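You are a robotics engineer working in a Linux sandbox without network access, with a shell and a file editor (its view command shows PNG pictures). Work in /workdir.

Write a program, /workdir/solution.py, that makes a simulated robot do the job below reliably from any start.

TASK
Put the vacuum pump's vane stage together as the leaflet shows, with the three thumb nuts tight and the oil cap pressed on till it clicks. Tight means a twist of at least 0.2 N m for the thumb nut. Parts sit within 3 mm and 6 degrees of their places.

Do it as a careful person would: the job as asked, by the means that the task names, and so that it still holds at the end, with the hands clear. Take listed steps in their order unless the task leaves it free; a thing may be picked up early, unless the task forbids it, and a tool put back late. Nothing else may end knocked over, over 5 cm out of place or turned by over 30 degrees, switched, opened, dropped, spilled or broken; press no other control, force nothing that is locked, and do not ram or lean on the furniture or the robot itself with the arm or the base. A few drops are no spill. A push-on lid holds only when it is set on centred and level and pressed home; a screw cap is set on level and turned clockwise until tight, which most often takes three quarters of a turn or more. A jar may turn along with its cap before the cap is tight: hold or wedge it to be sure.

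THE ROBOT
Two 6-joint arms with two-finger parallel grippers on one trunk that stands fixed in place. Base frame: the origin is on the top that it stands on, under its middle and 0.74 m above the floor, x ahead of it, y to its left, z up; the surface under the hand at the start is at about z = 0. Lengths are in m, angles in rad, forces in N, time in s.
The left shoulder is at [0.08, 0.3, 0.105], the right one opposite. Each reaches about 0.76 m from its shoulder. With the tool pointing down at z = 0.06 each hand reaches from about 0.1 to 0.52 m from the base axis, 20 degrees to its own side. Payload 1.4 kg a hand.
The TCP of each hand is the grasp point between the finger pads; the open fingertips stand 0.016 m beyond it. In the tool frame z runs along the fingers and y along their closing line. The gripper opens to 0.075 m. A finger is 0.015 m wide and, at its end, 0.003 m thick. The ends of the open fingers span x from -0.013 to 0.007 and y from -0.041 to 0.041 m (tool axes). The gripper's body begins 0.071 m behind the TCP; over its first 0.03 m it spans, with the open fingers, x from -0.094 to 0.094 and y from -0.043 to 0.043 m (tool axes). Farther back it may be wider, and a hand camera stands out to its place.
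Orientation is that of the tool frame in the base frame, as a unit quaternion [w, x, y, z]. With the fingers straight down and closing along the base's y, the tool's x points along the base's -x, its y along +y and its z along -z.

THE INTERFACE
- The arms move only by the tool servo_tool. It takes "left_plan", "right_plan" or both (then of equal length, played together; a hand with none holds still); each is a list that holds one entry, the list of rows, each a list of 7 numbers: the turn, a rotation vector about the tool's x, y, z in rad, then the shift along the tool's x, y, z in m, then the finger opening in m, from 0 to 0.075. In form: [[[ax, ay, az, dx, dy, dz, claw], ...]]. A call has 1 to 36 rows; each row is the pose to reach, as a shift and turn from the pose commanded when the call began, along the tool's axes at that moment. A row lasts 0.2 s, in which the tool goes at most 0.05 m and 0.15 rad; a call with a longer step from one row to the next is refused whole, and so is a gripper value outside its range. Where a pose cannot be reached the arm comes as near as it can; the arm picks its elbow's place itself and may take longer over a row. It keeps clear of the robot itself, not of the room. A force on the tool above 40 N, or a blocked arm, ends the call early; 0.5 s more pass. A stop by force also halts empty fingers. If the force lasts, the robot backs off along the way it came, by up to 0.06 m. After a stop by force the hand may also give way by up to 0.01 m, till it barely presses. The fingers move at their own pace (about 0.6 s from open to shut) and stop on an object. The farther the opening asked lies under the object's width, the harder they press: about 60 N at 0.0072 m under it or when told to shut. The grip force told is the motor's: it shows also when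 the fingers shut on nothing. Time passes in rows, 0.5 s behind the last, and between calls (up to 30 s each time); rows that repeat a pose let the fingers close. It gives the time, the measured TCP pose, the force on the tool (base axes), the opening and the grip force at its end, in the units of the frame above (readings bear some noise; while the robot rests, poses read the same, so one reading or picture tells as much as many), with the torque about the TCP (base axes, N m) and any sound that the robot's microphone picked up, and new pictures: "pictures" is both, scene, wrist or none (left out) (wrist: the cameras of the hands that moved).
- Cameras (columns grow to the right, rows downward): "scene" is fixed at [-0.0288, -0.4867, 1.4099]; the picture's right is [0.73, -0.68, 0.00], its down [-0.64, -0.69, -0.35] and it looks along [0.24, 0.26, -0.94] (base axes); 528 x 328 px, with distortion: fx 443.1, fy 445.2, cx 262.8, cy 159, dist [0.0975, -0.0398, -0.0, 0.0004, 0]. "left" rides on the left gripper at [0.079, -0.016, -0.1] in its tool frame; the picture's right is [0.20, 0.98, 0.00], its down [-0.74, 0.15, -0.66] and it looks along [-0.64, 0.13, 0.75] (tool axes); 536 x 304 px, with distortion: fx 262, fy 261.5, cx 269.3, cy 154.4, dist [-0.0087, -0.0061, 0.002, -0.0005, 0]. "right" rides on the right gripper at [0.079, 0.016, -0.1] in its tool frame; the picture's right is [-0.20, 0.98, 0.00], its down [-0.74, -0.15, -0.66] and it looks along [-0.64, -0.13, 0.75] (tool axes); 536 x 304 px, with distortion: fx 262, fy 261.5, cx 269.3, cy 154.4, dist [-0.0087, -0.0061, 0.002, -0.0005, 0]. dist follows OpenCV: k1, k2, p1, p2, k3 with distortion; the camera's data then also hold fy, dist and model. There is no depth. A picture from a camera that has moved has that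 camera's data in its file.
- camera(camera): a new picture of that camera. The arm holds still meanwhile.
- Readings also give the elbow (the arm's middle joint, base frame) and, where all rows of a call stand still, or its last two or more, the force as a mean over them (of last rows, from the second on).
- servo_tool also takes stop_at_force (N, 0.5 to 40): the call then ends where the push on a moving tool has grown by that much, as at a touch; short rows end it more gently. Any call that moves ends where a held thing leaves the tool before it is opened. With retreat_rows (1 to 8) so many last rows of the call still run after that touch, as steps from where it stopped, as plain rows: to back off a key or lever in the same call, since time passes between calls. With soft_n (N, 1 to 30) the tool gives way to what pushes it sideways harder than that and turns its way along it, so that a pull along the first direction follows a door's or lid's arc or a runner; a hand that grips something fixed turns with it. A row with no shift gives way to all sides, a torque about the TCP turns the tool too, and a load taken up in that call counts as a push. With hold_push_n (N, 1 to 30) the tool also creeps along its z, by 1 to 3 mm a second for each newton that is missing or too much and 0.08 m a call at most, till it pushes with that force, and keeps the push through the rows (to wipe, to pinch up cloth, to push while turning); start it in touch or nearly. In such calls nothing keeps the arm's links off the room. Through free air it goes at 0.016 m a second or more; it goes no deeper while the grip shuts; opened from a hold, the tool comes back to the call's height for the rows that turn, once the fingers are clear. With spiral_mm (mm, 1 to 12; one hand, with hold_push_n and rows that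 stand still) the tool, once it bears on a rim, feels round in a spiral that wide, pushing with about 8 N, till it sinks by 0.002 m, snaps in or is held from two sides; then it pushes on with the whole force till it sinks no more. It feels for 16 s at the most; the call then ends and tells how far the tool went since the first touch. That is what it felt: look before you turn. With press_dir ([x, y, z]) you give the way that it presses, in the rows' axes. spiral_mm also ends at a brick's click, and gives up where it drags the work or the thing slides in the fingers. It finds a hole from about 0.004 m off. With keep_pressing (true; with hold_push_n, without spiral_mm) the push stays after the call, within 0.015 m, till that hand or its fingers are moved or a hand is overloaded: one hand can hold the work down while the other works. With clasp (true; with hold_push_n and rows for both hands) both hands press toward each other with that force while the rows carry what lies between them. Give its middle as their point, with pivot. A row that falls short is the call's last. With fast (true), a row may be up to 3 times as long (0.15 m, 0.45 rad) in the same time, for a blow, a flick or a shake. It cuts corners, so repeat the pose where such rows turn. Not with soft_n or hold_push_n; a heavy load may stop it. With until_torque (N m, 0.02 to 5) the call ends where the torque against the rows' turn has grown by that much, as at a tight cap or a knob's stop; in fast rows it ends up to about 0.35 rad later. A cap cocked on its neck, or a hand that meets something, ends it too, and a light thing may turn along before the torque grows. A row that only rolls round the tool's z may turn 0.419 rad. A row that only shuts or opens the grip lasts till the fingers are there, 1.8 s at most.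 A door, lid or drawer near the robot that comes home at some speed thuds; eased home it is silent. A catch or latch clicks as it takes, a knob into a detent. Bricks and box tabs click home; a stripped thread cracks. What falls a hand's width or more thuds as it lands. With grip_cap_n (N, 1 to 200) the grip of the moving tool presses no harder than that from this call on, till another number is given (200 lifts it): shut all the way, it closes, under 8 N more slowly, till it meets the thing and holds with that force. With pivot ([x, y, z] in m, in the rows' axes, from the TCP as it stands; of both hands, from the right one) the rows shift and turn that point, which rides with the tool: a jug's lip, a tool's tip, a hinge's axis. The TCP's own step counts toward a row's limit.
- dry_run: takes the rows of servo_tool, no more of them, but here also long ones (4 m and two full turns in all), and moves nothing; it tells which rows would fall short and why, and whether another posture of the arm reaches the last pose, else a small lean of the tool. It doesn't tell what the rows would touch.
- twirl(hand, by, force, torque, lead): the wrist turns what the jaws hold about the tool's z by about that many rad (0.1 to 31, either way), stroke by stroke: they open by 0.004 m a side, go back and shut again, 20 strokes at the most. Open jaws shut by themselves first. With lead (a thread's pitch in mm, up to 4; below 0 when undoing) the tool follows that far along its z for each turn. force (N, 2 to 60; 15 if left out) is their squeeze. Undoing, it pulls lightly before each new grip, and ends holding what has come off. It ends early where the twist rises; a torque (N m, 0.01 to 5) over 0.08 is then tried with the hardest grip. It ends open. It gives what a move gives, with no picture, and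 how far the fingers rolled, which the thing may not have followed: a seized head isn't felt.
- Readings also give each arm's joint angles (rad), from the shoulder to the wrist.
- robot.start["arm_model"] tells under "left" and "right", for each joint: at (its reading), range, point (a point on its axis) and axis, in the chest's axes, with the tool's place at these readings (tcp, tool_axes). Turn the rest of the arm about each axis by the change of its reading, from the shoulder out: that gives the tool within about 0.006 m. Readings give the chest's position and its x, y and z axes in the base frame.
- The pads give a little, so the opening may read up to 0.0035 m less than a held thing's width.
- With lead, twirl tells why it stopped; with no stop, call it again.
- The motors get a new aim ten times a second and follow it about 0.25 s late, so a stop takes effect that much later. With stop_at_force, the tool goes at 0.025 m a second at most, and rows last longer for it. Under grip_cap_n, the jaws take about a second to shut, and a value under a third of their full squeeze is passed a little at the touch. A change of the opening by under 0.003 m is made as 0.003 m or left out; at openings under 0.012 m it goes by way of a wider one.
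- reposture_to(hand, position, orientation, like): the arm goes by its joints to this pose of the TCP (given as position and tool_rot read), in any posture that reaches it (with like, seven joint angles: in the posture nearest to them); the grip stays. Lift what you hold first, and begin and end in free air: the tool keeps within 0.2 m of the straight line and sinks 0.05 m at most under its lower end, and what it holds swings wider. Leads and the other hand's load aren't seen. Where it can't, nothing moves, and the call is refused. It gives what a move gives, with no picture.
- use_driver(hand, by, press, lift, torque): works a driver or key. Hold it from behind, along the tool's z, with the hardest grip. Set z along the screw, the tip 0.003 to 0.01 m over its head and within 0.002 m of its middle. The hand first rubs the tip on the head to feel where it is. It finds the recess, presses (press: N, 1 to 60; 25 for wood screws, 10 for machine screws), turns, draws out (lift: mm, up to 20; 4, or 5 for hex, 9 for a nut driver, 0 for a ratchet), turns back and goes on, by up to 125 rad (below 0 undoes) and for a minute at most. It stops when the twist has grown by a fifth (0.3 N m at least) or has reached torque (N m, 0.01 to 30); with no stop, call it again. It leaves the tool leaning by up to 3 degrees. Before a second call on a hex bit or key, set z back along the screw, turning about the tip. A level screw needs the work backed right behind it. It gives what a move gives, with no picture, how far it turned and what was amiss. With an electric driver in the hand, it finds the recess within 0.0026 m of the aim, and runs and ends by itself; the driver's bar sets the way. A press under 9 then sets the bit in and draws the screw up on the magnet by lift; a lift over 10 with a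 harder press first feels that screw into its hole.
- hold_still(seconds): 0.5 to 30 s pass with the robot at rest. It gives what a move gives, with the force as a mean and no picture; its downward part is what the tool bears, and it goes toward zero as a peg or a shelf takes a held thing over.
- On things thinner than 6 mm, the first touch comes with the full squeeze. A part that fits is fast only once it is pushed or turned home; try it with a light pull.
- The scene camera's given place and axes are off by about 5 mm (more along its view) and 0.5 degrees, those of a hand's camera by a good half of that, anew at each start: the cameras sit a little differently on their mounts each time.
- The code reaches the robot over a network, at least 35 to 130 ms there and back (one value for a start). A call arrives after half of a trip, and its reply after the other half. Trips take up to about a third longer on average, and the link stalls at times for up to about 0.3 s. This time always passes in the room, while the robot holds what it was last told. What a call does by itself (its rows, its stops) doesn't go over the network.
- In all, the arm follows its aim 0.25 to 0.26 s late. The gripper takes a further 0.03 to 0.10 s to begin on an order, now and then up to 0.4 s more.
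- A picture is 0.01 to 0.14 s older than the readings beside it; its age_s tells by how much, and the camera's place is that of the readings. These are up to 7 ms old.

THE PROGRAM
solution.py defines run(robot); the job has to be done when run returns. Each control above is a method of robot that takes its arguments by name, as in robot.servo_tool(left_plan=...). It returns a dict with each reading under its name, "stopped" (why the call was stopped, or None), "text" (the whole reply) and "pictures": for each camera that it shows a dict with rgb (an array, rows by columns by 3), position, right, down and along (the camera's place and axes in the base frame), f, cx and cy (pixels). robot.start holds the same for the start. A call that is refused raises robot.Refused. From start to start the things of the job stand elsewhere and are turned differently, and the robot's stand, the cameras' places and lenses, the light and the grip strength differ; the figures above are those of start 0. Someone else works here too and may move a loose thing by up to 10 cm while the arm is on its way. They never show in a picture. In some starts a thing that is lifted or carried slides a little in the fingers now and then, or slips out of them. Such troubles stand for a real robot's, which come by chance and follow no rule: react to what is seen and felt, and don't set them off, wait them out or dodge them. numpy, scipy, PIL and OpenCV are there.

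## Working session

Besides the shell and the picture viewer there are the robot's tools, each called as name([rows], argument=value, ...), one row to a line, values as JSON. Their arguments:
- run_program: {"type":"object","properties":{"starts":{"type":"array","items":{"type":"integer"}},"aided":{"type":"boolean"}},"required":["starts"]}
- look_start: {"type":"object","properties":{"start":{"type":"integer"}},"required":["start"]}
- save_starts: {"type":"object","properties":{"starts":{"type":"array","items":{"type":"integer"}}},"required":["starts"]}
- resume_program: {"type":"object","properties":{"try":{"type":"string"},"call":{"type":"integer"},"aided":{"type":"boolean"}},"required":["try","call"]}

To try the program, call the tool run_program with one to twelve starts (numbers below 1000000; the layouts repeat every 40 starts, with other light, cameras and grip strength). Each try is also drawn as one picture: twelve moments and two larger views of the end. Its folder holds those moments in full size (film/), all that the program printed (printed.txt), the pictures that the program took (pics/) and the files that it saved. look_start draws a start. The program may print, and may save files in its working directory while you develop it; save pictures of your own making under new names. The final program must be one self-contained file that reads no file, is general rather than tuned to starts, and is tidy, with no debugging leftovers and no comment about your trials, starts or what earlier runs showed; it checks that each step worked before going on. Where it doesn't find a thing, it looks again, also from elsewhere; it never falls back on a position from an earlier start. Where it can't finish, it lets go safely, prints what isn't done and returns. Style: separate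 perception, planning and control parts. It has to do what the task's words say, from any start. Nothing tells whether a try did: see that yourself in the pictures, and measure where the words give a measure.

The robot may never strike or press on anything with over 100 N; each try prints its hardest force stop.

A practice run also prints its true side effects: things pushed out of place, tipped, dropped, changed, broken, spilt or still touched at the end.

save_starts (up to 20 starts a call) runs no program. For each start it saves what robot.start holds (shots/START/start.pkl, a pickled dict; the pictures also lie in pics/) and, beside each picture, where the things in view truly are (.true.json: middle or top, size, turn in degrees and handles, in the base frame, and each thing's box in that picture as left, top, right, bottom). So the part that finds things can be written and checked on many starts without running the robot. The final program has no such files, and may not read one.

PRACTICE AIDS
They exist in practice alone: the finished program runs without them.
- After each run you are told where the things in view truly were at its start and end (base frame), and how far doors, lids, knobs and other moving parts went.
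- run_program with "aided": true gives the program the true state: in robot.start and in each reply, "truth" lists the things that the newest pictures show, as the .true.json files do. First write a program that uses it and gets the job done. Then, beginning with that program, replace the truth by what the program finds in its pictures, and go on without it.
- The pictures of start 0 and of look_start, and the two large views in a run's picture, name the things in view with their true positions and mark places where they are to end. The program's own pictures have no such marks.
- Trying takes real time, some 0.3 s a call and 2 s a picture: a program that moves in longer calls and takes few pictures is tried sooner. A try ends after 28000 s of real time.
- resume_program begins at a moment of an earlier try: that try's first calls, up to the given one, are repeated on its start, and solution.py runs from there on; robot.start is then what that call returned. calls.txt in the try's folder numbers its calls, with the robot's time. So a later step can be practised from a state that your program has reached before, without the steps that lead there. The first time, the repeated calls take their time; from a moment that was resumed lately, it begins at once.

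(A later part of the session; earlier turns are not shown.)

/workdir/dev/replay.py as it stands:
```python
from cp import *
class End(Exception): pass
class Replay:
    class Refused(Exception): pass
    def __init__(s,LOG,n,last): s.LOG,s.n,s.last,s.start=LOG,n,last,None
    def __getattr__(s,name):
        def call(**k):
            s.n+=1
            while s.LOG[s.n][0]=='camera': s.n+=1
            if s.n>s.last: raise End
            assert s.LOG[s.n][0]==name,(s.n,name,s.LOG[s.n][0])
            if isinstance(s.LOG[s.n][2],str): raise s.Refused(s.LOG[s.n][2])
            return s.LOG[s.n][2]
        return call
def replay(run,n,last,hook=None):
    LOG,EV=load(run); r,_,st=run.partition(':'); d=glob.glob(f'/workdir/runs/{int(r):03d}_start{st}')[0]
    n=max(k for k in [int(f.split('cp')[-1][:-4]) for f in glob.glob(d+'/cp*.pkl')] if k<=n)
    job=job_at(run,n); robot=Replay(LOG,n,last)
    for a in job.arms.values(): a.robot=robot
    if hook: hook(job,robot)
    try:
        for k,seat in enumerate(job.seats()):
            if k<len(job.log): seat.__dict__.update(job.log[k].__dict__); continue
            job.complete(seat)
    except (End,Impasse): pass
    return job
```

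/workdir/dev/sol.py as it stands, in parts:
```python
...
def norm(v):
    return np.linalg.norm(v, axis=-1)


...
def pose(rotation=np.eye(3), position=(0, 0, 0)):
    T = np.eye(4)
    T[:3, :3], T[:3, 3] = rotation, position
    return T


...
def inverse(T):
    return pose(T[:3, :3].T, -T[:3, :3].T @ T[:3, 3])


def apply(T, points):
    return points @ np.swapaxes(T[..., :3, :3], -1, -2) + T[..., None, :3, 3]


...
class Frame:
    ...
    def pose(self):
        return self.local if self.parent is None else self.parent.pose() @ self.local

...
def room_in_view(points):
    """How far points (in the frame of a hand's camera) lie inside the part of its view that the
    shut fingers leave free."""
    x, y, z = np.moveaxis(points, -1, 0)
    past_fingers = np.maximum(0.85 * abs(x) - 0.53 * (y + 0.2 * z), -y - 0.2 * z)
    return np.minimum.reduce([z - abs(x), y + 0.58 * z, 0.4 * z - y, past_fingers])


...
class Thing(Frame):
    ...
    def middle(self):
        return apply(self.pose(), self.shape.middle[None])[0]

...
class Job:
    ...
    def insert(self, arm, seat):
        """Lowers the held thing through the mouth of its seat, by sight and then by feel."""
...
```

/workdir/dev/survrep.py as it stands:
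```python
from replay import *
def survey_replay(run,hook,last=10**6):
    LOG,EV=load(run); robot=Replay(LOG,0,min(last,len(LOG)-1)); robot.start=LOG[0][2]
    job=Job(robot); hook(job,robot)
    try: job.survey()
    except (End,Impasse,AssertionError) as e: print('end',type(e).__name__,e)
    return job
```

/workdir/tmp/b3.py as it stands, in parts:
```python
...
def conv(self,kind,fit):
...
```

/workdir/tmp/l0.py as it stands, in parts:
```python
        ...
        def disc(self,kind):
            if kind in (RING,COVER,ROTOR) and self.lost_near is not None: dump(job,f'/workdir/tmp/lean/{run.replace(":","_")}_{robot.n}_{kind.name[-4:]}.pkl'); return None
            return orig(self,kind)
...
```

View /workdir/tmp/a.png

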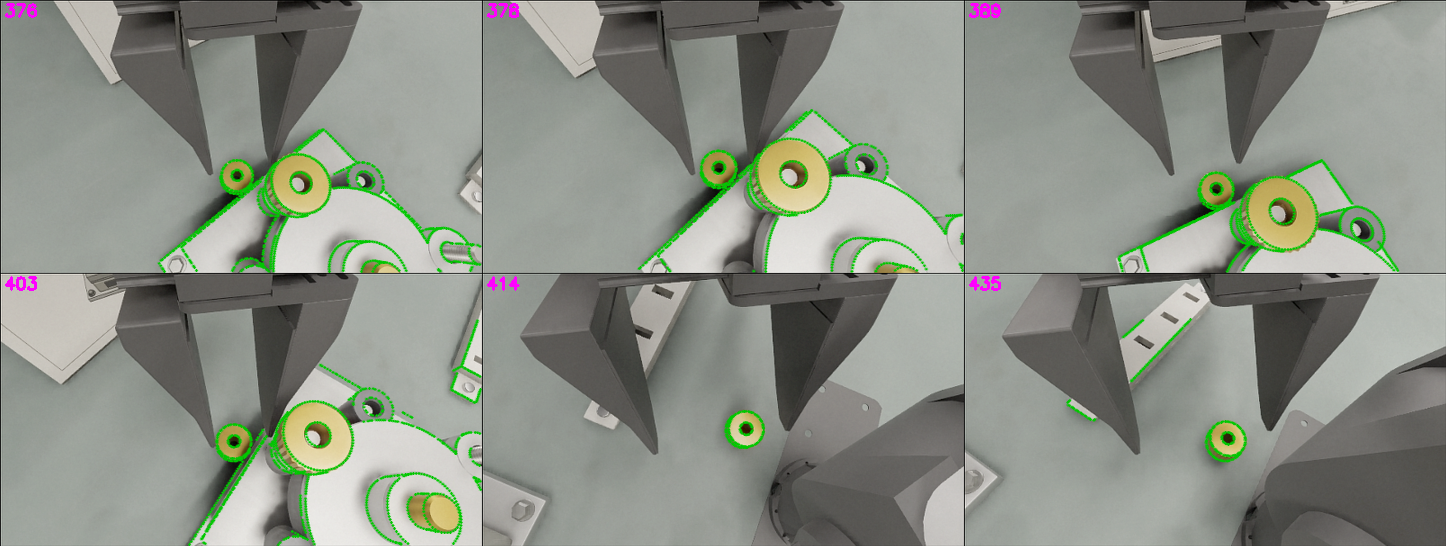

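```bash
cd /workdir && for s in 68 100 62 63; do echo $s $(sed '/CHECKPOINT/q' runs/050_start$s/trace.txt | grep found | tail -3 | sed 's/\[ *[-0-9]* *[-0-9.]*  *[-0-9.]* .*//' | tr '\n' ';'); done; ls -la runs/050*/calls.pkl | awk '{print $5/1e6}' | tr '\n' ' '; cat > tmp/c6.py <<'E'
import sys; sys.path.insert(0,'/workdir/dev')
from survrep import *
run,kind,p=sys.argv[1],eval(sys.argv[2]),np.array(eval(sys.argv[3]))
def hook(job,robot):
    w=job.world; conv=w.is_convincing; disc=w.discover; st={}
    def c(k,fit):
        r=conv(k,fit); m=apply(w.viewer.camera.pose()@fit.T,k.shape.middle[None])[0]
        if k is kind and norm(m-p)<.035: st['f']=(round(float(fit.support),2),round(fit.length),'room',round(float(np.mean(room_in_view(apply(fit.T,k.shape.corners))>-.008)),2),bool(r))
        return r
    def d(k):
        st.clear(); r=disc(k)
        if k is kind:
            s=apply(inverse(w.viewer.camera.pose()),p[None])[0]
            if room_in_view(s)>-.01 and norm(s)<.7: print(robot.n,w.viewer.name,'d',round(norm(s),2),'room',round(room_in_view(s),3),'len',round(w.lenience.get(k,0),2),st.get('f'))
        return r
    w.is_convincing=c; w.discover=d
try: survey_replay(run,hook,90)
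except IndexError: pass
E
(OMP_NUM_THREADS=1 python tmp/c6.py 50:62 CAP "[.463,-.08,.008]" > tmp/f1 ; OMP_NUM_THREADS=1 python tmp/c6.py 50:100 CAP "[.308,.489,.008]" > tmp/f3) & OMP_NUM_THREADS=1 python tmp/c6.py 50:63 NUT "[.131,-.331,.011]" > tmp/f2; wait; tail -n 20 tmp/f1 tmp/f2 tmp/f3
```

```text
68 [16] found pin rack 0.94 196 ;[16] found oil cap 0.72 84 ;[29] found end cover 0.71 534 ;
100 [20] found rotor 0.82 298 ;[24] found pump base 0.83 782 ;[49] found oil cap 0.66 108 ;
62 [31] found pump base 0.74 1036 ;[33] found end cover 0.67 492 ;[68] found oil cap 0.72 90 ;
63 [16] found vane rack 0.88 304 ;[16] found thumb nut 0.76 40 ;[61] found thumb nut 0.66 106 ;
102.66 119.823 108.148 105.893 131.739 104.668 ==> tmp/f1 <==
6 right d 0.5 room 0.131 len 0.0 (0.62, 80, 'room', 1.0, False)
8 right d 0.6 room 0.122 len 0.0 (0.62, 84, 'room', 1.0, False)
10 right d 0.5 room 0.021 len 0.0 (0.64, 86, 'room', 1.0, False)
14 right d 0.5 room 0.041 len 0.0 (0.58, 78, 'room', 1.0, False)
18 left d 0.7 room 0.027 len 0.01 None
28 right d 0.48 room 0.009 len 0.05 (0.74, 44, 'room', 0.88, False)
31 right d 0.47 room 0.113 len 0.06 (0.63, 84, 'room', 1.0, False)
48 left d 0.48 room -0.006 len 0.08 None
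68 left d 0.52 room 0.144 len 0.11 (0.72, 90, 'room', 1.0, True)

==> tmp/f2 <==
16 right d 0.49 room 0.022 len 0.0 (0.76, 40, 'room', 0.88, True)
16 right d 0.49 room 0.022 len 0.0 (0.75, 44, 'room', 0.94, False)
28 right d 0.46 room 0.003 len 0.04 None
41 right d 0.44 room 0.053 len 0.07 (0.5, 92, 'room', 1.0, False)
58 right d 0.42 room 0.057 len 0.09 (0.81, 114, 'room', 1.0, False)

==> tmp/f3 <==
20 left d 0.41 room -0.003 len 0.01 (0.68, 86, 'room', 0.75, False)
22 left d 0.46 room 0.151 len 0.02 (0.66, 90, 'room', 1.0, False)
26 left d 0.48 room 0.034 len 0.04 (0.62, 118, 'room', 1.0, False)
49 left d 0.41 room 0.13 len 0.09 (0.66, 108, 'room', 1.0, True)
```

```bash
cd /workdir && grep -n "lenience" src/*.py && grep -n "def search" -A60 src/70_job.py | head -130
```

```text
src/25_kinds.py:81:    (or not that colour, if it is plain). lenience: how much less of a share does after a long search."""
src/25_kinds.py:84:                 crowns=((0, 0),), weight=0.0, proof=0.7, lenience=0.13, colour=any_colour, spots=None, plain=False):
src/25_kinds.py:95:        self.proof, self.lenience, self.colour, self.plain = proof, lenience, colour, plain
src/25_kinds.py:114:LEAFLET = Kind("leaflet", leaflet_shape(), proof=0.92, lenience=0.0)
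src/25_kinds.py:115:PUMP = Kind("pump base", pump_shape(), proof=0.75, lenience=0.1)
src/25_kinds.py:116:PIN_RACK = Kind("pin rack", rack_shape(15, 38, 14.8, 60), (0, 180), proof=0.82, lenience=0.06, colour=brown,
src/25_kinds.py:118:VANE_RACK = Kind("vane rack", rack_shape(16, 74, 12.5, 94), (0, 180), proof=0.74, lenience=0.0, colour=brown,
src/25_kinds.py:121:           proof=0.74, lenience=0.06, colour=glinting, spots=[(0, 0, z) for z in range(4, 31, 2)],
src/35_world.py:46:        self.lost_near, self.picked_from, self.lenience = None, {}, {}
src/35_world.py:168:        return min(usual - self.lenience.get(kind, 0.0), 0.58 if self.may_lean(kind) and fit.length > 600 else 1.0)
src/70_job.py:193:                self.world.lenience[kind] = kind.lenience * np.interp(view, (4, 11, 30), (0, 0.55, 1))
174:    def search(self, wanted):
175-        """Looks the table over, view by view, till so many things of each kind are known. A soft picture
176-        or a flat light hides some edges, so less proof will do as time goes on. How a lost thing lies is
177-        told only by a close look."""
178-        def missing():
179-            return [kind for kind, count in wanted.items() if len(self.world.all(kind)) < count]
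180-        unseen, lost_near = {kind: 1.0 for kind in missing()}, self.world.lost_near
181-        for k, point in enumerate(() if lost_near is None else self.lookout.close_to(lost_near)):
182-            if missing():
183-                self.look_around(point, missing(), 1 if k else 4)
184-        for view in range(36):
185-            kinds = [kind for kind in missing() if kind is not LEAFLET or view < 8]
186-            if not kinds:
187-                return
188-            likely = self.lookout.expectation(lost_near)
189-            hand, posture = self.lookout.next_view(kinds, [likely * unseen[kind] for kind in kinds])
190-            self.travel(self.use(hand), posture, 0.0, look=True)
191-            for kind, shown in zip(kinds, self.lookout.coverage(hand, hand.q[None], kinds)):
192-                unseen[kind] = unseen[kind] * (1 - 0.8 * shown[0])
193-                self.world.lenience[kind] = kind.lenience * np.interp(view, (4, 11, 30), (0, 0.55, 1))
194-                while kind in missing() and (thing := self.world.discover(kind)):
195-                    if lost_near is not None:
196-                        self.world.things.remove(thing)
197-                        self.look_around(thing.middle(), [kind], 3)
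198-                        break
199-        raise Impasse("found no " + ", no ".join(kind.name for kind in kinds))
200-
201-    def look_around(self, point, kinds, views):
202-        """Looks at a place from several sides, till a thing of one of the kinds has shown from two."""
203-        arm, eyes = self.arm_near(point), []
204-        while len(eyes) < views and self.look_at(arm, point, 0.25, eyes, 0.0):
205-            eyes.append(arm.hand.camera.pose()[:3, 3])
206-            for thing in filter(None, map(self.world.discover, kinds)):
207-                if self.inspect(arm, thing, eyes[-1:]) is None:
208-                    self.inspect(arm, thing, [eyes[-1], arm.hand.camera.pose()[:3, 3]])
209-                if thing.seen:
210-                    return
211-                trace("phantom")
212-                self.world.things.remove(thing)
213-
214-    def look_at(self, arm, point, distance, unlike, opening, axis=Z):
215-        """Takes a picture of a point from another side than some earlier ones, if the arm can."""
216-        tool = self.planner.viewpoint(arm.hand, point, distance, unlike, axis)
217-        if tool is not None:
218-            self.travel(arm, arm.hand.joints_for(tool), opening, look=True)
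219-        return tool is not None
220-
221-    def inspect(self, arm, thing, unlike=(), distance=0.2, axis=Z):
222-        """Takes a good look at a thing, and tells whether it shows."""
223-        distance += 0.6 * thing.shape.radius
224-        shows = self.look_at(arm, thing.middle(), distance, unlike, WIDE_OPEN, axis) and thing.seen
225-        if shows and thing.kind is RING and thing.parent is None:
226-            self.world.sort_lugs(thing)
227-        return shows
228-
229-    def confirm(self, arm, thing, unlike=(), axis=Z):
230-        """Takes a good look at a thing, and counts it as lost if it doesn't show."""
231-        if not self.inspect(arm, thing, unlike, axis=axis):
232-            trace("MOVED", thing.name)
233-            self.world.lose(thing)
234-            raise Trouble("it is not where it seemed to be")
```

```bash
cd /workdir && grep -n "def persist" -A40 src/70_job.py; cat build.py; ls runs | tail -5; df -h /workdir | tail -1
```

```text
54:    def persist(self, name, step, seat=None):
55-        """Repeats a step till it has worked, and backs off after each failure."""
56-        for attempt in range(12):
57-            try:
58-                if attempt:
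59-                    self.back_off(seat)
60-                return step()
61-            except Trouble as trouble:
62-                print(f"{name}: {trouble}")
63-                trace("TROUBLE", trouble)
64-        raise Impasse(f"{name}: giving up")
65-
66-    def fill(self, seat):
67-        """Brings a part home in its seat, by way of free places on the table if one grip won't do. A part
68-        that an earlier attempt has left in the seat is checked once more before it is taken out."""
69-        if seat.thing in self.world.things and seat.thing.fitted:
70-            with contextlib.suppress(Trouble):
71-                seat.thing.seen = None
72-                return self.check(self.arm_near(seat.thing.middle()), seat)
73-        for _ in range(4):
74-            self.search(PARTS)
75-            if seat.kind is CAP and self.world.lost_near is not None:
76-                self.tell_ends(*self.world.all(CAP))
77-            if self.planner.grips(self.loose(seat), seat):
78-                break
79-            self.rearrange(self.planner.random.choice(self.loose(seat)), seat)
80-        arm = self.pick(seat)
81-        self.present(arm, seat)
82-        seat.thing = arm.hand.held
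83-        with contextlib.suppress(Slip):  # so near to the seat, it may well have fallen in
84-            self.insert(arm, seat)
85-        self.release(arm, seat)
86-        self.check(arm, seat)
87-
88-    def rearrange(self, thing, seat):
89-        """Puts a thing where, or so that, it is easier to take to its seat."""
90-        self.confirm(self.arm_near(thing.middle()), thing)
91-        try:
92-            spare = self.planner.spare_seat(thing, seat)
93-        except Trouble:
94-            arm = self.fish_out(thing)
import glob,sys,re
files=sorted(glob.glob('/workdir/src/*.py'))
def join(files): return '\n\n'.join(open(f).read().rstrip()+'\n' for f in files)
code=join(files)
open('/workdir/dev/sol.py','w').write(code)
clean=re.sub(r'(?m)^ *trace\(.*\n','',join([f for f in files if '01_trace' not in f]))
assert not re.search(r'(?<!np\.)\btrace\(',clean); compile(clean,'clean','exec')
open('/workdir/dev/clean.py','w').write(clean)
if len(sys.argv)>1:
    if sys.argv[1]=='clean': open('/workdir/solution.py','w').write(clean)
    else: open('/workdir/solution.py','w').write(code+'\n\n'+''.join(open('/workdir/dev/'+f+'.py').read()+'\n' for f in ['harness']+sys.argv[1:] if f!='dev'))
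050_start103
050_start211
050_start62
050_start63
050_start68
/dev/vda        252G  4.5G   77G   6% /
```

```bash
cd /workdir && cp -r src src_bak11 && sed -i 's/np.interp(view, (4, 11, 30), (0, 0.55, 1))/np.interp(view, (3, 9, 24), (0, 0.65, 1))/; s/for view in range(36):/for view in range(48):/; s/for attempt in range(12):/for attempt in range(16):/' src/70_job.py && diff src_bak11/70_job.py src/70_job.py; python build.py clean && awk 'length>120' solution.py; wc solution.py; grep -n "trace\|open(" solution.py
```

```text
56c56
<         for attempt in range(12):
---
>         for attempt in range(16):
184c184
<         for view in range(36):
---
>         for view in range(48):
193c193
<                 self.world.lenience[kind] = kind.lenience * np.interp(view, (4, 11, 30), (0, 0.55, 1))
---
>                 self.world.lenience[kind] = kind.lenience * np.interp(view, (3, 9, 24), (0, 0.65, 1))
  2412  15325 123887 solution.py
776:        return np.sqrt(np.trace(J @ self.belief.cov @ J.T))
1157:        doubt = np.sqrt(np.trace(cov[3:, 3:]))
1448:    def may_open(self, hand, opening):
2063:        if opening is not None and not self.planner.may_open(arm.hand, opening):
```

run_program(starts=[311,312,313,314,315,316,317,318,319,320,321,322])

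```text
start 311: the program ran to its end; ended at 1650 s after 722 calls; force stops 0; side effects: none; picture: runs/051_start311/film.png
truly, at the start (base frame, m): dowel pin middle [0.38, 0.332, 0.021], turned -90.0 degrees; dowel pin middle [0.38, 0.288, 0.021], turned -90.0 degrees; slotted rotor middle [0.503, 0.083, 0.014], turned -21.0 degrees; stator ring middle [0.202, 0.247, 0.014], turned 98.0 degrees; vane middle [0.23, -0.183, 0.018], turned 0.0 degrees; vane middle [0.23, -0.221, 0.018], turned 0.0 degrees; vane middle [0.23, -0.259, 0.018], turned 0.0 degrees; vane middle [0.23, -0.297, 0.018], turned 0.0 degrees; end cover middle [0.239, -0.397, 0.016], turned -62.0 degrees; thumb nut middle [0.079, -0.065, 0.011], turned -99.0 degrees; thumb nut middle [0.285, 0.147, 0.011], turned 69.0 degrees; thumb nut middle [0.195, -0.049, 0.011], turned -39.0 degrees; oil cap middle [0.116, 0.02, 0.008], turned 13.0 degrees; leaflet middle [0.621, -0.185, 0.133], turned -93.0 degrees; oil can middle [0.66, 0.5, 0.093], turned -75.0 degrees; parts bin middle [0.62, -0.58, 0.063], turned -92.0 degrees
truly, at the end (base frame, m): dowel pin middle [0.323, 0.041, 0.057], turned 29.0 degrees; stator ring middle [0.309, 0.0, 0.066], turned -90.0 degrees; end cover middle [0.31, 0.001, 0.095], turned -90.0 degrees; thumb nut middle [0.277, -0.041, 0.099], turned -61.0 degrees; thumb nut middle [0.277, 0.041, 0.099], turned 155.0 degrees; thumb nut middle [0.347, 0.0, 0.099], turned 166.0 degrees; oil cap middle [0.3, 0.001, 0.11], turned 142.0 degrees
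The vane stage is together, the nuts are tight and the cap is on.

start 312: the program ran to its end; ended at 1408 s after 541 calls; force stops 0; side effects: none; picture: runs/051_start312/film.png
truly, at the start (base frame, m): dowel pin middle [0.38, 0.232, 0.021], turned -90.0 degrees; dowel pin middle [0.38, 0.188, 0.021], turned -90.0 degrees; slotted rotor middle [0.3, 0.203, 0.014], turned 166.0 degrees; stator ring middle [0.495, 0.107, 0.014], turned -59.0 degrees; vane middle [0.23, -0.397, 0.018], turned 0.0 degrees; end cover middle [0.226, -0.529, 0.016], turned -106.0 degrees; thumb nut middle [0.209, 0.066, 0.011], turned -38.0 degrees; thumb nut middle [0.469, -0.076, 0.011], turned -147.0 degrees; thumb nut middle [0.308, -0.412, 0.011], turned 45.0 degrees; oil cap middle [0.064, 0.093, 0.008], turned 178.0 degrees; leaflet middle [0.537, -0.348, 0.133], turned -99.0 degrees; oil can middle [0.66, 0.4, 0.093], turned -75.0 degrees
truly, at the end (base frame, m): dowel pin middle [0.324, -0.059, 0.057], turned -61.0 degrees; slotted rotor middle [0.297, -0.1, 0.066], turned -179.0 degrees; stator ring middle [0.309, -0.1, 0.066], turned -90.0 degrees; vane middle [0.297, -0.119, 0.066], turned 90.0 degrees; vane middle [0.316, -0.099, 0.066], turned 1.0 degrees; vane middle [0.279, -0.1, 0.066], turned 0.0 degrees; vane middle [0.297, -0.081, 0.066], turned 90.0 degrees; end cover middle [0.31, -0.099, 0.095], turned -90.0 degrees; thumb nut middle [0.347, -0.1, 0.099], turned 169.0 degrees; thumb nut middle [0.277, -0.059, 0.099], turned 156.0 degrees; thumb nut middle [0.277, -0.141, 0.099], turned 36.0 degrees; oil cap middle [0.3, -0.099, 0.11], turned 102.0 degrees; leaflet middle [0.537, -0.348, 0.133], turned -99.0 degrees
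The vane stage is together, the nuts are tight and the cap is on.

start 313: the program ran to its end; ended at 1356 s after 517 calls; force stops 0; side effects: none; picture: runs/051_start313/film.png
truly, at the start (base frame, m): dowel pin middle [0.38, 0.432, 0.021], turned -90.0 degrees; dowel pin middle [0.38, 0.388, 0.021], turned -90.0 degrees; slotted rotor middle [0.072, 0.477, 0.014], turned 73.0 degrees; stator ring middle [0.23, 0.328, 0.014], turned 160.0 degrees; end cover middle [0.368, -0.17, 0.016], turned 146.0 degrees; thumb nut middle [0.28, -0.014, 0.011], turned 173.0 degrees; thumb nut middle [0.329, -0.052, 0.011], turned 84.0 degrees; thumb nut middle [0.394, 0.191, 0.011], turned -65.0 degrees; oil cap middle [0.146, 0.147, 0.008], turned -99.0 degrees; leaflet middle [0.612, -0.118, 0.133], turned -90.0 degrees; parts bin middle [0.62, -0.48, 0.063], turned -92.0 degrees; oil can middle [0.66, 0.6, 0.093], turned -75.0 degrees
truly, at the end (base frame, m): dowel pin middle [0.324, 0.059, 0.057], turned 29.0 degrees; stator ring middle [0.31, 0.1, 0.066], turned -90.0 degrees; end cover middle [0.295, 0.092, 0.095], turned 150.0 degrees; thumb nut middle [0.347, 0.1, 0.099], turned 120.0 degrees; thumb nut middle [0.277, 0.141, 0.099], turned -141.0 degrees; thumb nut middle [0.277, 0.059, 0.099], turned -72.0 degrees; oil cap middle [0.3, 0.101, 0.11], turned -157.0 degrees
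The vane stage is together, the nuts are tight and the cap is on.

start 314: the program ran to its end; ended at 1301 s after 510 calls; force stops 0; side effects: none; picture: runs/051_start314/film.png
truly, at the start (base frame, m): slotted rotor middle [0.103, -0.163, 0.014], turned -80.0 degrees; stator ring middle [0.341, -0.096, 0.014], turned 63.0 degrees; end cover middle [0.343, -0.498, 0.016], turned 132.0 degrees; thumb nut middle [0.064, -0.478, 0.011], turned -69.0 degrees; thumb nut middle [0.147, -0.28, 0.011], turned 28.0 degrees; oil cap middle [0.433, -0.252, 0.008], turned 34.0 degrees; leaflet middle [0.583, -0.426, 0.133], turned -84.0 degrees; oil can middle [0.66, 0.2, 0.093], turned -75.0 degrees
truly, at the end (base frame, m): dowel pin middle [0.323, -0.341, 0.057], turned -165.0 degrees; dowel pin middle [0.323, -0.259, 0.057], turned -31.0 degrees; stator ring middle [0.309, -0.3, 0.066], turned -90.0 degrees; end cover middle [0.31, -0.3, 0.095], turned -90.0 degrees; thumb nut middle [0.277, -0.259, 0.099], turned 78.0 degrees; thumb nut middle [0.347, -0.3, 0.099], turned -31.0 degrees; thumb nut middle [0.277, -0.341, 0.099], turned 108.0 degrees; oil cap middle [0.3, -0.3, 0.11], turned -84.0 degrees; leaflet middle [0.583, -0.426, 0.133], turned -84.0 degrees
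stator ring: it is not where it seemed to be
The vane stage is together, the nuts are tight and the cap is on.

start 315: the program ran to its end; ended at 2181 s after 949 calls; force stops 0; side effects: none; picture: runs/051_start315/film.png
truly, at the start (base frame, m): dowel pin middle [0.38, 0.332, 0.021], turned -90.0 degrees; dowel pin middle [0.38, 0.288, 0.021], turned -90.0 degrees; slotted rotor middle [0.544, 0.236, 0.014], turned -137.0 degrees; stator ring middle [0.297, 0.193, 0.014], turned -118.0 degrees; vane middle [0.23, -0.183, 0.018], turned 0.0 degrees; vane middle [0.23, -0.221, 0.018], turned 0.0 degrees; vane middle [0.23, -0.259, 0.018], turned 0.0 degrees; vane middle [0.23, -0.297, 0.018], turned 0.0 degrees; end cover middle [0.374, -0.196, 0.016], turned 175.0 degrees; thumb nut middle [0.42, -0.347, 0.011], turned -107.0 degrees; thumb nut middle [0.176, -0.015, 0.011], turned -143.0 degrees; thumb nut middle [0.313, -0.34, 0.011], turned -82.0 degrees; oil cap middle [0.108, 0.161, 0.008], turned 164.0 degrees; leaflet middle [0.579, -0.196, 0.133], turned -85.0 degrees; oil can middle [0.66, 0.5, 0.093], turned -75.0 degrees; parts bin middle [0.62, -0.58, 0.063], turned -92.0 degrees
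truly, at the end (base frame, m): oil cap middle [0.029, 0.055, 0.011], turned -91.0 degrees
dowel pin: it slipped out of the fingers
oil cap: it slipped out of the fingers
oil cap: there is no way to grip it
oil cap: the fingers missed it
oil cap: there is no way to grip it
oil cap: there is no way to grip it
oil cap: there is no way to grip it
oil cap: there is no way to grip it
oil cap: there is no way to grip it
oil cap: there is no way to grip it
oil cap: there is no way to grip it
oil cap: there is no way to grip it
oil cap: there is no way to grip it
oil cap: there is no way to grip it
oil cap: there is no way to grip it
oil cap: there is no way to grip it
oil cap: there is no way to grip it
oil cap: giving up
Not done: 1 x oil cap.

start 316: the program ran to its end; ended at 1366 s after 572 calls; force stops 0; side effects: none; picture: runs/051_start316/film.png
truly, at the start (base frame, m): dowel pin middle [0.38, 0.282, 0.021], turned -90.0 degrees; dowel pin middle [0.38, 0.238, 0.021], turned -90.0 degrees; slotted rotor middle [0.41, 0.173, 0.014], turned 42.0 degrees; stator ring middle [0.167, 0.129, 0.014], turned -105.0 degrees; end cover middle [0.426, -0.38, 0.016], turned 175.0 degrees; thumb nut middle [0.461, 0.097, 0.011], turned 19.0 degrees; thumb nut middle [0.434, -0.056, 0.011], turned 123.0 degrees; thumb nut middle [0.326, -0.208, 0.011], turned 25.0 degrees; oil cap middle [0.275, 0.125, 0.008], turned 109.0 degrees; leaflet middle [0.608, -0.322, 0.133], turned -89.0 degrees; oil can middle [0.66, 0.45, 0.093], turned -75.0 degrees; parts bin middle [0.62, -0.63, 0.063], turned -92.0 degrees
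truly, at the end (base frame, m): stator ring middle [0.309, -0.05, 0.066], turned -90.0 degrees; end cover middle [0.296, -0.058, 0.095], turned 150.0 degrees; thumb nut middle [0.277, -0.091, 0.099], turned -20.0 degrees; thumb nut middle [0.277, -0.009, 0.099], turned 113.0 degrees; thumb nut middle [0.347, -0.05, 0.099], turned -111.0 degrees; oil cap middle [0.3, -0.049, 0.11], turned 91.0 degrees; leaflet middle [0.608, -0.322, 0.133], turned -89.0 degrees
The vane stage is together, the nuts are tight and the cap is on.

start 317: the program ran to its end; ended at 1555 s after 722 calls; force stops 0; side effects: none; picture: runs/051_start317/film.png
truly, at the start (base frame, m): dowel pin middle [0.38, 0.332, 0.021], turned -90.0 degrees; dowel pin middle [0.38, 0.288, 0.021], turned -90.0 degrees; slotted rotor middle [0.223, 0.32, 0.014], turned 93.0 degrees; stator ring middle [0.209, 0.182, 0.014], turned 74.0 degrees; vane middle [0.23, -0.183, 0.018], turned 0.0 degrees; vane middle [0.23, -0.221, 0.018], turned 0.0 degrees; end cover middle [0.321, -0.265, 0.016], turned -155.0 degrees; thumb nut middle [0.366, -0.146, 0.011], turned 159.0 degrees; thumb nut middle [0.443, -0.247, 0.011], turned -148.0 degrees; thumb nut middle [0.134, -0.196, 0.011], turned 64.0 degrees; oil cap middle [0.39, -0.088, 0.008], turned -163.0 degrees; leaflet middle [0.618, -0.247, 0.133], turned -97.0 degrees; oil can middle [0.66, 0.5, 0.093], turned -75.0 degrees; parts bin middle [0.62, -0.58, 0.063], turned -92.0 degrees
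truly, at the end (base frame, m): stator ring middle [0.309, 0.0, 0.066], turned -90.0 degrees; end cover middle [0.295, -0.008, 0.096], turned 150.0 degrees; thumb nut middle [0.347, 0.0, 0.099], turned -49.0 degrees; thumb nut middle [0.277, 0.041, 0.099], turned -98.0 degrees; thumb nut middle [0.277, -0.041, 0.099], turned -108.0 degrees; oil cap middle [0.3, 0.001, 0.11], turned 78.0 degrees
thumb nut: it is not where it seemed to be
The vane stage is together, the nuts are tight and the cap is on.

start 318: the program ran to its end; ended at 1323 s after 530 calls; force stops 0; side effects: none; picture: runs/051_start318/film.png
truly, at the start (base frame, m): dowel pin middle [0.38, 0.232, 0.021], turned -90.0 degrees; dowel pin middle [0.38, 0.188, 0.021], turned -90.0 degrees; slotted rotor middle [0.155, 0.148, 0.014], turned -131.0 degrees; stator ring middle [0.421, 0.051, 0.014], turned 0.0 degrees; vane middle [0.23, -0.283, 0.018], turned 0.0 degrees; vane middle [0.23, -0.321, 0.018], turned 0.0 degrees; vane middle [0.23, -0.359, 0.018], turned 0.0 degrees; vane middle [0.23, -0.397, 0.018], turned 0.0 degrees; end cover middle [0.368, -0.35, 0.016], turned -84.0 degrees; thumb nut middle [0.351, -0.238, 0.011], turned -43.0 degrees; thumb nut middle [0.444, -0.183, 0.011], turned 130.0 degrees; thumb nut middle [0.411, -0.126, 0.011], turned -135.0 degrees; oil cap middle [0.174, 0.076, 0.008], turned -86.0 degrees; leaflet middle [0.601, -0.323, 0.133], turned -91.0 degrees; oil can middle [0.66, 0.4, 0.093], turned -75.0 degrees
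truly, at the end (base frame, m): stator ring middle [0.309, -0.099, 0.066], turned -90.0 degrees; end cover middle [0.31, -0.1, 0.095], turned -90.0 degrees; thumb nut middle [0.347, -0.1, 0.099], turned 6.0 degrees; oil cap middle [0.3, -0.1, 0.11], turned -53.0 degrees; leaflet middle [0.601, -0.323, 0.133], turned -91.0 degrees
stator ring: it slipped out of the fingers
thumb nut: it is not where it seemed to be
The vane stage is together, the nuts are tight and the cap is on.

start 319: the program ran to its end; ended at 1339 s after 549 calls; force stops 0; side effects: none; picture: runs/051_start319/film.png
truly, at the start (base frame, m): slotted rotor middle [0.304, 0.167, 0.014], turned -47.0 degrees; stator ring middle [0.16, -0.024, 0.014], turned -8.0 degrees; vane middle [0.23, -0.383, 0.018], turned 0.0 degrees; vane middle [0.23, -0.421, 0.018], turned 0.0 degrees; vane middle [0.23, -0.459, 0.018], turned 0.0 degrees; vane middle [0.23, -0.497, 0.018], turned 0.0 degrees; end cover middle [0.33, -0.589, 0.016], turned -59.0 degrees; thumb nut middle [0.322, -0.43, 0.011], turned -145.0 degrees; thumb nut middle [0.374, -0.105, 0.011], turned 58.0 degrees; thumb nut middle [0.065, -0.51, 0.011], turned 152.0 degrees; oil cap middle [0.285, 0.034, 0.008], turned 119.0 degrees; oil can middle [0.66, 0.3, 0.093], turned -75.0 degrees; leaflet middle [0.574, -0.411, 0.133], turned -94.0 degrees
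truly, at the end (base frame, m): dowel pin middle [0.323, -0.241, 0.057], turned 152.0 degrees; slotted rotor middle [0.297, -0.2, 0.066], turned -180.0 degrees; stator ring middle [0.309, -0.2, 0.066], turned -90.0 degrees; end cover middle [0.31, -0.199, 0.095], turned -90.0 degrees; thumb nut middle [0.347, -0.2, 0.099], turned 134.0 degrees; thumb nut middle [0.277, -0.241, 0.099], turned -89.0 degrees; thumb nut middle [0.277, -0.159, 0.099], turned -171.0 degrees; oil cap middle [0.3, -0.199, 0.11], turned -1.0 degrees; leaflet middle [0.574, -0.411, 0.133], turned -94.0 degrees
The vane stage is together, the nuts are tight and the cap is on.

start 320: the program ran to its end; ended at 1383 s after 592 calls; force stops 0; side effects: none; picture: runs/051_start320/film.png
truly, at the start (base frame, m): dowel pin middle [0.38, 0.232, 0.021], turned -90.0 degrees; dowel pin middle [0.38, 0.188, 0.021], turned -90.0 degrees; slotted rotor middle [0.307, 0.085, 0.014], turned -87.0 degrees; stator ring middle [0.161, -0.043, 0.014], turned 159.0 degrees; end cover middle [0.434, -0.377, 0.016], turned -132.0 degrees; thumb nut middle [0.445, -0.273, 0.011], turned 52.0 degrees; thumb nut middle [0.501, -0.162, 0.011], turned -115.0 degrees; thumb nut middle [0.164, -0.349, 0.011], turned 84.0 degrees; oil cap middle [0.344, 0.317, 0.008], turned 164.0 degrees; leaflet middle [0.643, -0.269, 0.133], turned -90.0 degrees; oil can middle [0.66, 0.4, 0.093], turned -75.0 degrees
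truly, at the end (base frame, m): dowel pin middle [0.323, -0.059, 0.057], turned -104.0 degrees; stator ring middle [0.309, -0.1, 0.066], turned -90.0 degrees; end cover middle [0.295, -0.108, 0.096], turned 150.0 degrees; thumb nut middle [0.277, -0.059, 0.099], turned 177.0 degrees; thumb nut middle [0.347, -0.1, 0.099], turned 165.0 degrees; thumb nut middle [0.277, -0.141, 0.099], turned -36.0 degrees; oil cap middle [0.3, -0.099, 0.11], turned 27.0 degrees
The vane stage is together, the nuts are tight and the cap is on.

start 321: the program ran to its end; ended at 1125 s after 434 calls; force stops 0; side effects: none; picture: runs/051_start321/film.png
truly, at the start (base frame, m): dowel pin middle [0.38, 0.132, 0.021], turned -90.0 degrees; slotted rotor middle [0.568, -0.001, 0.014], turned -143.0 degrees; stator ring middle [0.266, 0.148, 0.014], turned -156.0 degrees; vane middle [0.23, -0.383, 0.018], turned 0.0 degrees; vane middle [0.23, -0.421, 0.018], turned 0.0 degrees; vane middle [0.23, -0.459, 0.018], turned 0.0 degrees; vane middle [0.23, -0.497, 0.018], turned 0.0 degrees; end cover middle [0.342, -0.426, 0.016], turned 174.0 degrees; thumb nut middle [0.092, -0.459, 0.011], turned 121.0 degrees; thumb nut middle [0.192, -0.133, 0.011], turned -104.0 degrees; thumb nut middle [0.36, -0.008, 0.011], turned 19.0 degrees; oil cap middle [0.297, -0.055, 0.008], turned 24.0 degrees; oil can middle [0.66, 0.3, 0.093], turned -75.0 degrees
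truly, at the end (base frame, m): dowel pin middle [0.38, 0.132, 0.021], turned -90.0 degrees; dowel pin middle [0.38, 0.088, 0.021], turned -90.0 degrees; slotted rotor middle [0.568, -0.001, 0.014], turned -143.0 degrees; stator ring middle [0.266, 0.148, 0.014], turned -156.0 degrees; end cover middle [0.342, -0.426, 0.016], turned 174.0 degrees; thumb nut middle [0.192, -0.133, 0.011], turned -104.0 degrees; thumb nut middle [0.36, -0.008, 0.011], turned 19.0 degrees; oil cap middle [0.297, -0.055, 0.008], turned 24.0 degrees; leaflet middle [0.58, -0.357, 0.133], turned -101.0 degrees
dowel pin: it is not where it seemed to be
dowel pin: the fingers missed it
dowel pin: it is not where it seemed to be
dowel pin: there is no free way for the arm
dowel pin: there is no way to grip it
dowel pin: it is not where it seemed to be
dowel pin: it is not where it seemed to be
dowel pin: it is not where it seemed to be
dowel pin: it is not where it seemed to be
dowel pin: it is not where it seemed to be
dowel pin: there is no way to grip it
dowel pin: the fingers missed it
dowel pin: there is no way to grip it
dowel pin: there is no way to grip it
dowel pin: there is no way to grip it
dowel pin: there is no way to grip it
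dowel pin: giving up
Not done: 2 x dowel pin, 1 x rotor, 1 x stator ring, 4 x vane, 1 x end cover, 3 x thumb nut, 1 x oil cap.

start 322: the program ran to its end; ended at 1459 s after 643 calls; force stops 0; side effects: none; picture: runs/051_start322/film.png
truly, at the start (base frame, m): dowel pin middle [0.38, 0.332, 0.021], turned -90.0 degrees; dowel pin middle [0.38, 0.288, 0.021], turned -90.0 degrees; slotted rotor middle [0.174, 0.453, 0.014], turned -105.0 degrees; stator ring middle [0.207, 0.23, 0.014], turned 164.0 degrees; vane middle [0.23, -0.183, 0.018], turned 0.0 degrees; vane middle [0.23, -0.221, 0.018], turned 0.0 degrees; vane middle [0.23, -0.259, 0.018], turned 0.0 degrees; vane middle [0.23, -0.297, 0.018], turned 0.0 degrees; end cover middle [0.31, -0.408, 0.016], turned 86.0 degrees; thumb nut middle [0.077, -0.081, 0.011], turned -102.0 degrees; thumb nut middle [0.183, -0.004, 0.011], turned 142.0 degrees; thumb nut middle [0.283, -0.17, 0.011], turned -129.0 degrees; oil cap middle [0.43, -0.085, 0.008], turned 7.0 degrees; leaflet middle [0.59, -0.14, 0.133], turned -88.0 degrees; oil can middle [0.66, 0.5, 0.093], turned -75.0 degrees; parts bin middle [0.62, -0.58, 0.063], turned -92.0 degrees
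truly, at the end (base frame, m): dowel pin middle [0.323, -0.041, 0.057], turned -32.0 degrees; stator ring middle [0.309, 0.0, 0.066], turned -90.0 degrees; end cover middle [0.295, 0.009, 0.096], turned 30.0 degrees; thumb nut middle [0.277, -0.041, 0.099], turned 109.0 degrees; thumb nut middle [0.277, 0.041, 0.099], turned -169.0 degrees; thumb nut middle [0.347, 0.0, 0.099], turned 34.0 degrees; oil cap middle [0.3, 0.001, 0.11], turned -35.0 degrees
The vane stage is together, the nuts are tight and the cap is on.
```

```bash
cd /workdir && ls runs/051_start321 runs/051_start321/pics | head -30; head -c 1500 runs/051_start321/calls.txt; cat dev/harness.py | head -80
```

```text
runs/051_start321:
calls.txt
film
film.png
pics
printed.txt
solution.py

runs/051_start321/pics:
000_left.json
000_left.png
000_right.json
000_right.png
000_scene.json
000_scene.png
002_left.json
002_left.png
005_right.json
005_right.png
007_right.json
007_right.png
011_right.json
011_right.png
014_right.json
014_right.png
017_right.json
017_right.png
020_right.json
020_right.png
022_right.json
1 0.8 s reposture_to
2 4.2 s servo_tool
3 5.0 s reposture_to
4 8.4 s servo_tool
5 9.6 s reposture_to
6 13.7 s servo_tool
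7 20.8 s reposture_to
8 23.4 s servo_tool
9 29.0 s reposture_to
10 31.3 s servo_tool
11 35.6 s reposture_to
12 39.9 s servo_tool
13 44.0 s reposture_to
14 46.6 s servo_tool
15 48.5 s reposture_to
16 51.2 s servo_tool
17 53.1 s reposture_to
18 58.1 s servo_tool
19 59.0 s reposture_to
20 63.9 s servo_tool
21 65.8 s reposture_to
22 68.5 s servo_tool
23 70.3 s reposture_to
24 73.5 s servo_tool
25 75.2 s reposture_to
26 79.2 s servo_tool
27 81.1 s reposture_to
28 85.2 s servo_tool
29 86.1 s reposture_to
30 91.6 s servo_tool
31 93.7 s reposture_to
32 93.7 s dry_run
33 99.6 s servo_tool
34 100.8 s reposture_to
35 100.8 s dry_run
36 105.7 s servo_tool
37 106.7 s reposture_to
38 111.3 s servo_tool
39 112.5 s reposture_to
40 112.5 s dry_run
41 117.0 s servo_tool
42 118.0 s reposture_to
43 122.3 s servo_tool
44 123.6 s reposture_to
45 123.6 s dry_run
46 128.7 s servo_tool
47 129.8 s reposture_to
48 134.8 s servo_tool
49 136.0 s reposture_to
50 136.0 s dry_run
51 142.3 s servo_tool
52 143.3 s reposture_to
53 149.3 s servo_tool
54 150.5 s reposture_to
55 150.6 s dry_run
56 156.0 s servo_tool
57 157.1 s reposture_to
58 162.5 s servo_tool
59 163.7 s reposture_to
60 163.7 s dry_run
61 169.6 s servo_tool
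62 170.6 s reposture_to
63 176.4 s servo_tool
64 177.6 s reposture_to
65 182.1 s servo_tool
66 183.0 s reposture_to
67 183.0 s dry_run
68 187.9 s servo_tool
69 188.9 s repoimport pickle as _pk, time as _time, traceback as _tb
np.set_printoptions(precision=2,suppress=True,linewidth=200)
class _Log:
    def __init__(s,name): s.f=open(name,'wb')
    def append(s,x): _pk.dump(x,s.f); s.f.flush()
LOG=_Log('calls.pkl'); EV=_Log('events.pkl'); _out=open('trace.txt','w'); NCALL=[0]
def say(*a):
    print(f'[{NCALL[0]}]',*a,file=_out,flush=True)
def trace(what,*a):
    if what=='sight':
        hand,thing,fit,T,cov=a
        if fit is not None:
            d=untwist(inverse(T)@fit.T)
            say(f'     see {thing.name[:9]:9s} sup {fit.support:.2f} len {fit.length:4.0f} chi {fit.surprise(T,cov):5.1f}',np.r_[d[:3]/DEG,d[3:]/MM].round(1))
            EV.append(dict(ev='sight',n=NCALL[0],hand=hand.name,name=thing.name,prior=T,fit=fit.T,info=fit.information,support=fit.support,length=fit.length,q=hand.q,gap=hand.gap,load=hand.held.kind.weight if hand.held else 0,
                held=thing.parent is hand,idx=thing.slot[0],blockers=[(getattr(next((k for k in KINDS_() if k.shape is s),None),'name',None),P) for s,P in W[0].blockers(hand,thing)]))
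    elif what=='follow':
        arm,start,marks,aims,learn=a
        EV.append(dict(ev='follow',n=NCALL[0],hand=arm.name,start=start,marks=marks,aims=aims,end=arm.hand.q,load=arm.hand.held.kind.weight if arm.hand.held else 0,learn=learn))
    elif what=='offset':
        e=a[0].offset(a[1]); say(a[2],(e[:3]/DEG).round(1),(e[3:]/MM).round(1))
    else: say(what,*a)
def KINDS_(): return [v for v in globals().values() if isinstance(v,Kind)]
W=[None]
class Logged:
    def __init__(s,robot): s.robot=robot; s.start=robot.start; s.Refused=robot.Refused; LOG.append(('start',{'n0':0},robot.start))
    def __getattr__(s,name):
        def call(**k):
            t=_time.time()
            try: r=getattr(s.robot,name)(**k)
            except s.robot.Refused as e:
                LOG.append((name,k,str(e))); NCALL[0]+=1; say('REFUSED',name,e); raise
            LOG.append((name,k,r)); NCALL[0]+=1
            if name=='dry_run': say('  dry',r['text'][:130]); NCALL[0]-=0; return r
            h=k.get('hand') or ('left' if 'left_plan' in k else 'right')
            known=('stopped','text','time_s','pictures','truth','chest position','chest axes')
            extra={a:b for a,b in r.items() if a not in known and not a.startswith(('left_','right_')) and 'joints allow' not in a}
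            say(f"  {name} {h} rows {len(k.get(h+'_plan',[[]])[0])} t {r.get('time_s')} gap {r.get(h+'_finger_gap')} F {r.get(h+'_ft_force')} M {r.get(h+'_ft_torque')}",r.get('stopped') or '',extra or '')
            return r
        return call
def dump(): pass
def checkpoint(job):
    arms=list(job.arms.values()); keep=[(a.robot,a.reply) for a in arms]
    for a in arms: a.robot=None; a.reply=None
    pic=job.world.picture; job.world.picture=None
    class P(_pk.Pickler):
        def persistent_id(s,o):
            for n,v in globals().items():
                if isinstance(v,Kind) and (o is v or o is v.shape): return n+('' if o is v else '.shape')
                if isinstance(v,type) and o is v: return n
    P(open(f'cp{NCALL[0]}.pkl','wb')).dump(job)
    for a,(x,y) in zip(arms,keep): a.robot=x; a.reply=y
    job.world.picture=pic; say('CHECKPOINT')
def restore(path,robot):
    class U(_pk.Unpickler):
        def persistent_load(s,n): return eval(n)
    job=U(open(path,'rb')).load(); W[0]=job.world
    for a in job.arms.values(): a.robot=robot; a.reply=robot.start
    NCALL[0]=int(path.split('cp')[-1].split('.')[0]); open('n0','w').write(str(NCALL[0])); return job
def tru(arm,name=None):
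    return [(t['name'][-5:],[round(c*1e3) for c in t['centre']],t['yaw'],t['tilt']) for t in arm.reply.get('truth',[]) if (t['name'].endswith(name) if name else abs(t['centre'][0]-.3)<.06 and t['centre'][2]>.05)]

def dev_run(robot,resume=None,first=None):
    robot=Logged(robot)
    job=restore(resume,robot) if resume else Job(robot); W[0]=job.world
    try:
        if resume:
            job.world.lost_near=getattr(job.world,'lost_near',None)
            for h in job.world.hands.values(): h.held_gap=getattr(h,'held_gap',0)
            if not hasattr(job,'to_do'): job.to_do={k:n-sum(t.fitted for t in job.world.all(k)) for k,n in PARTS.items()}
        else: job.survey(); checkpoint(job)
        if first: first(job)
        skip={k:PARTS[k]-n for k,n in job.to_do.items()}
        for seat in job.seats():
            if skip[seat.kind]: skip[seat.kind]-=1; continue
            job.complete(seat); say('DONE',seat.kind.name);  checkpoint(job); dump()
    except Exception: say(_tb.format_exc()); print(_tb.format_exc()[-150:])
    try:
        job.finish()
        if 'truth' in robot.start: robot.camera(camera='scene')
```

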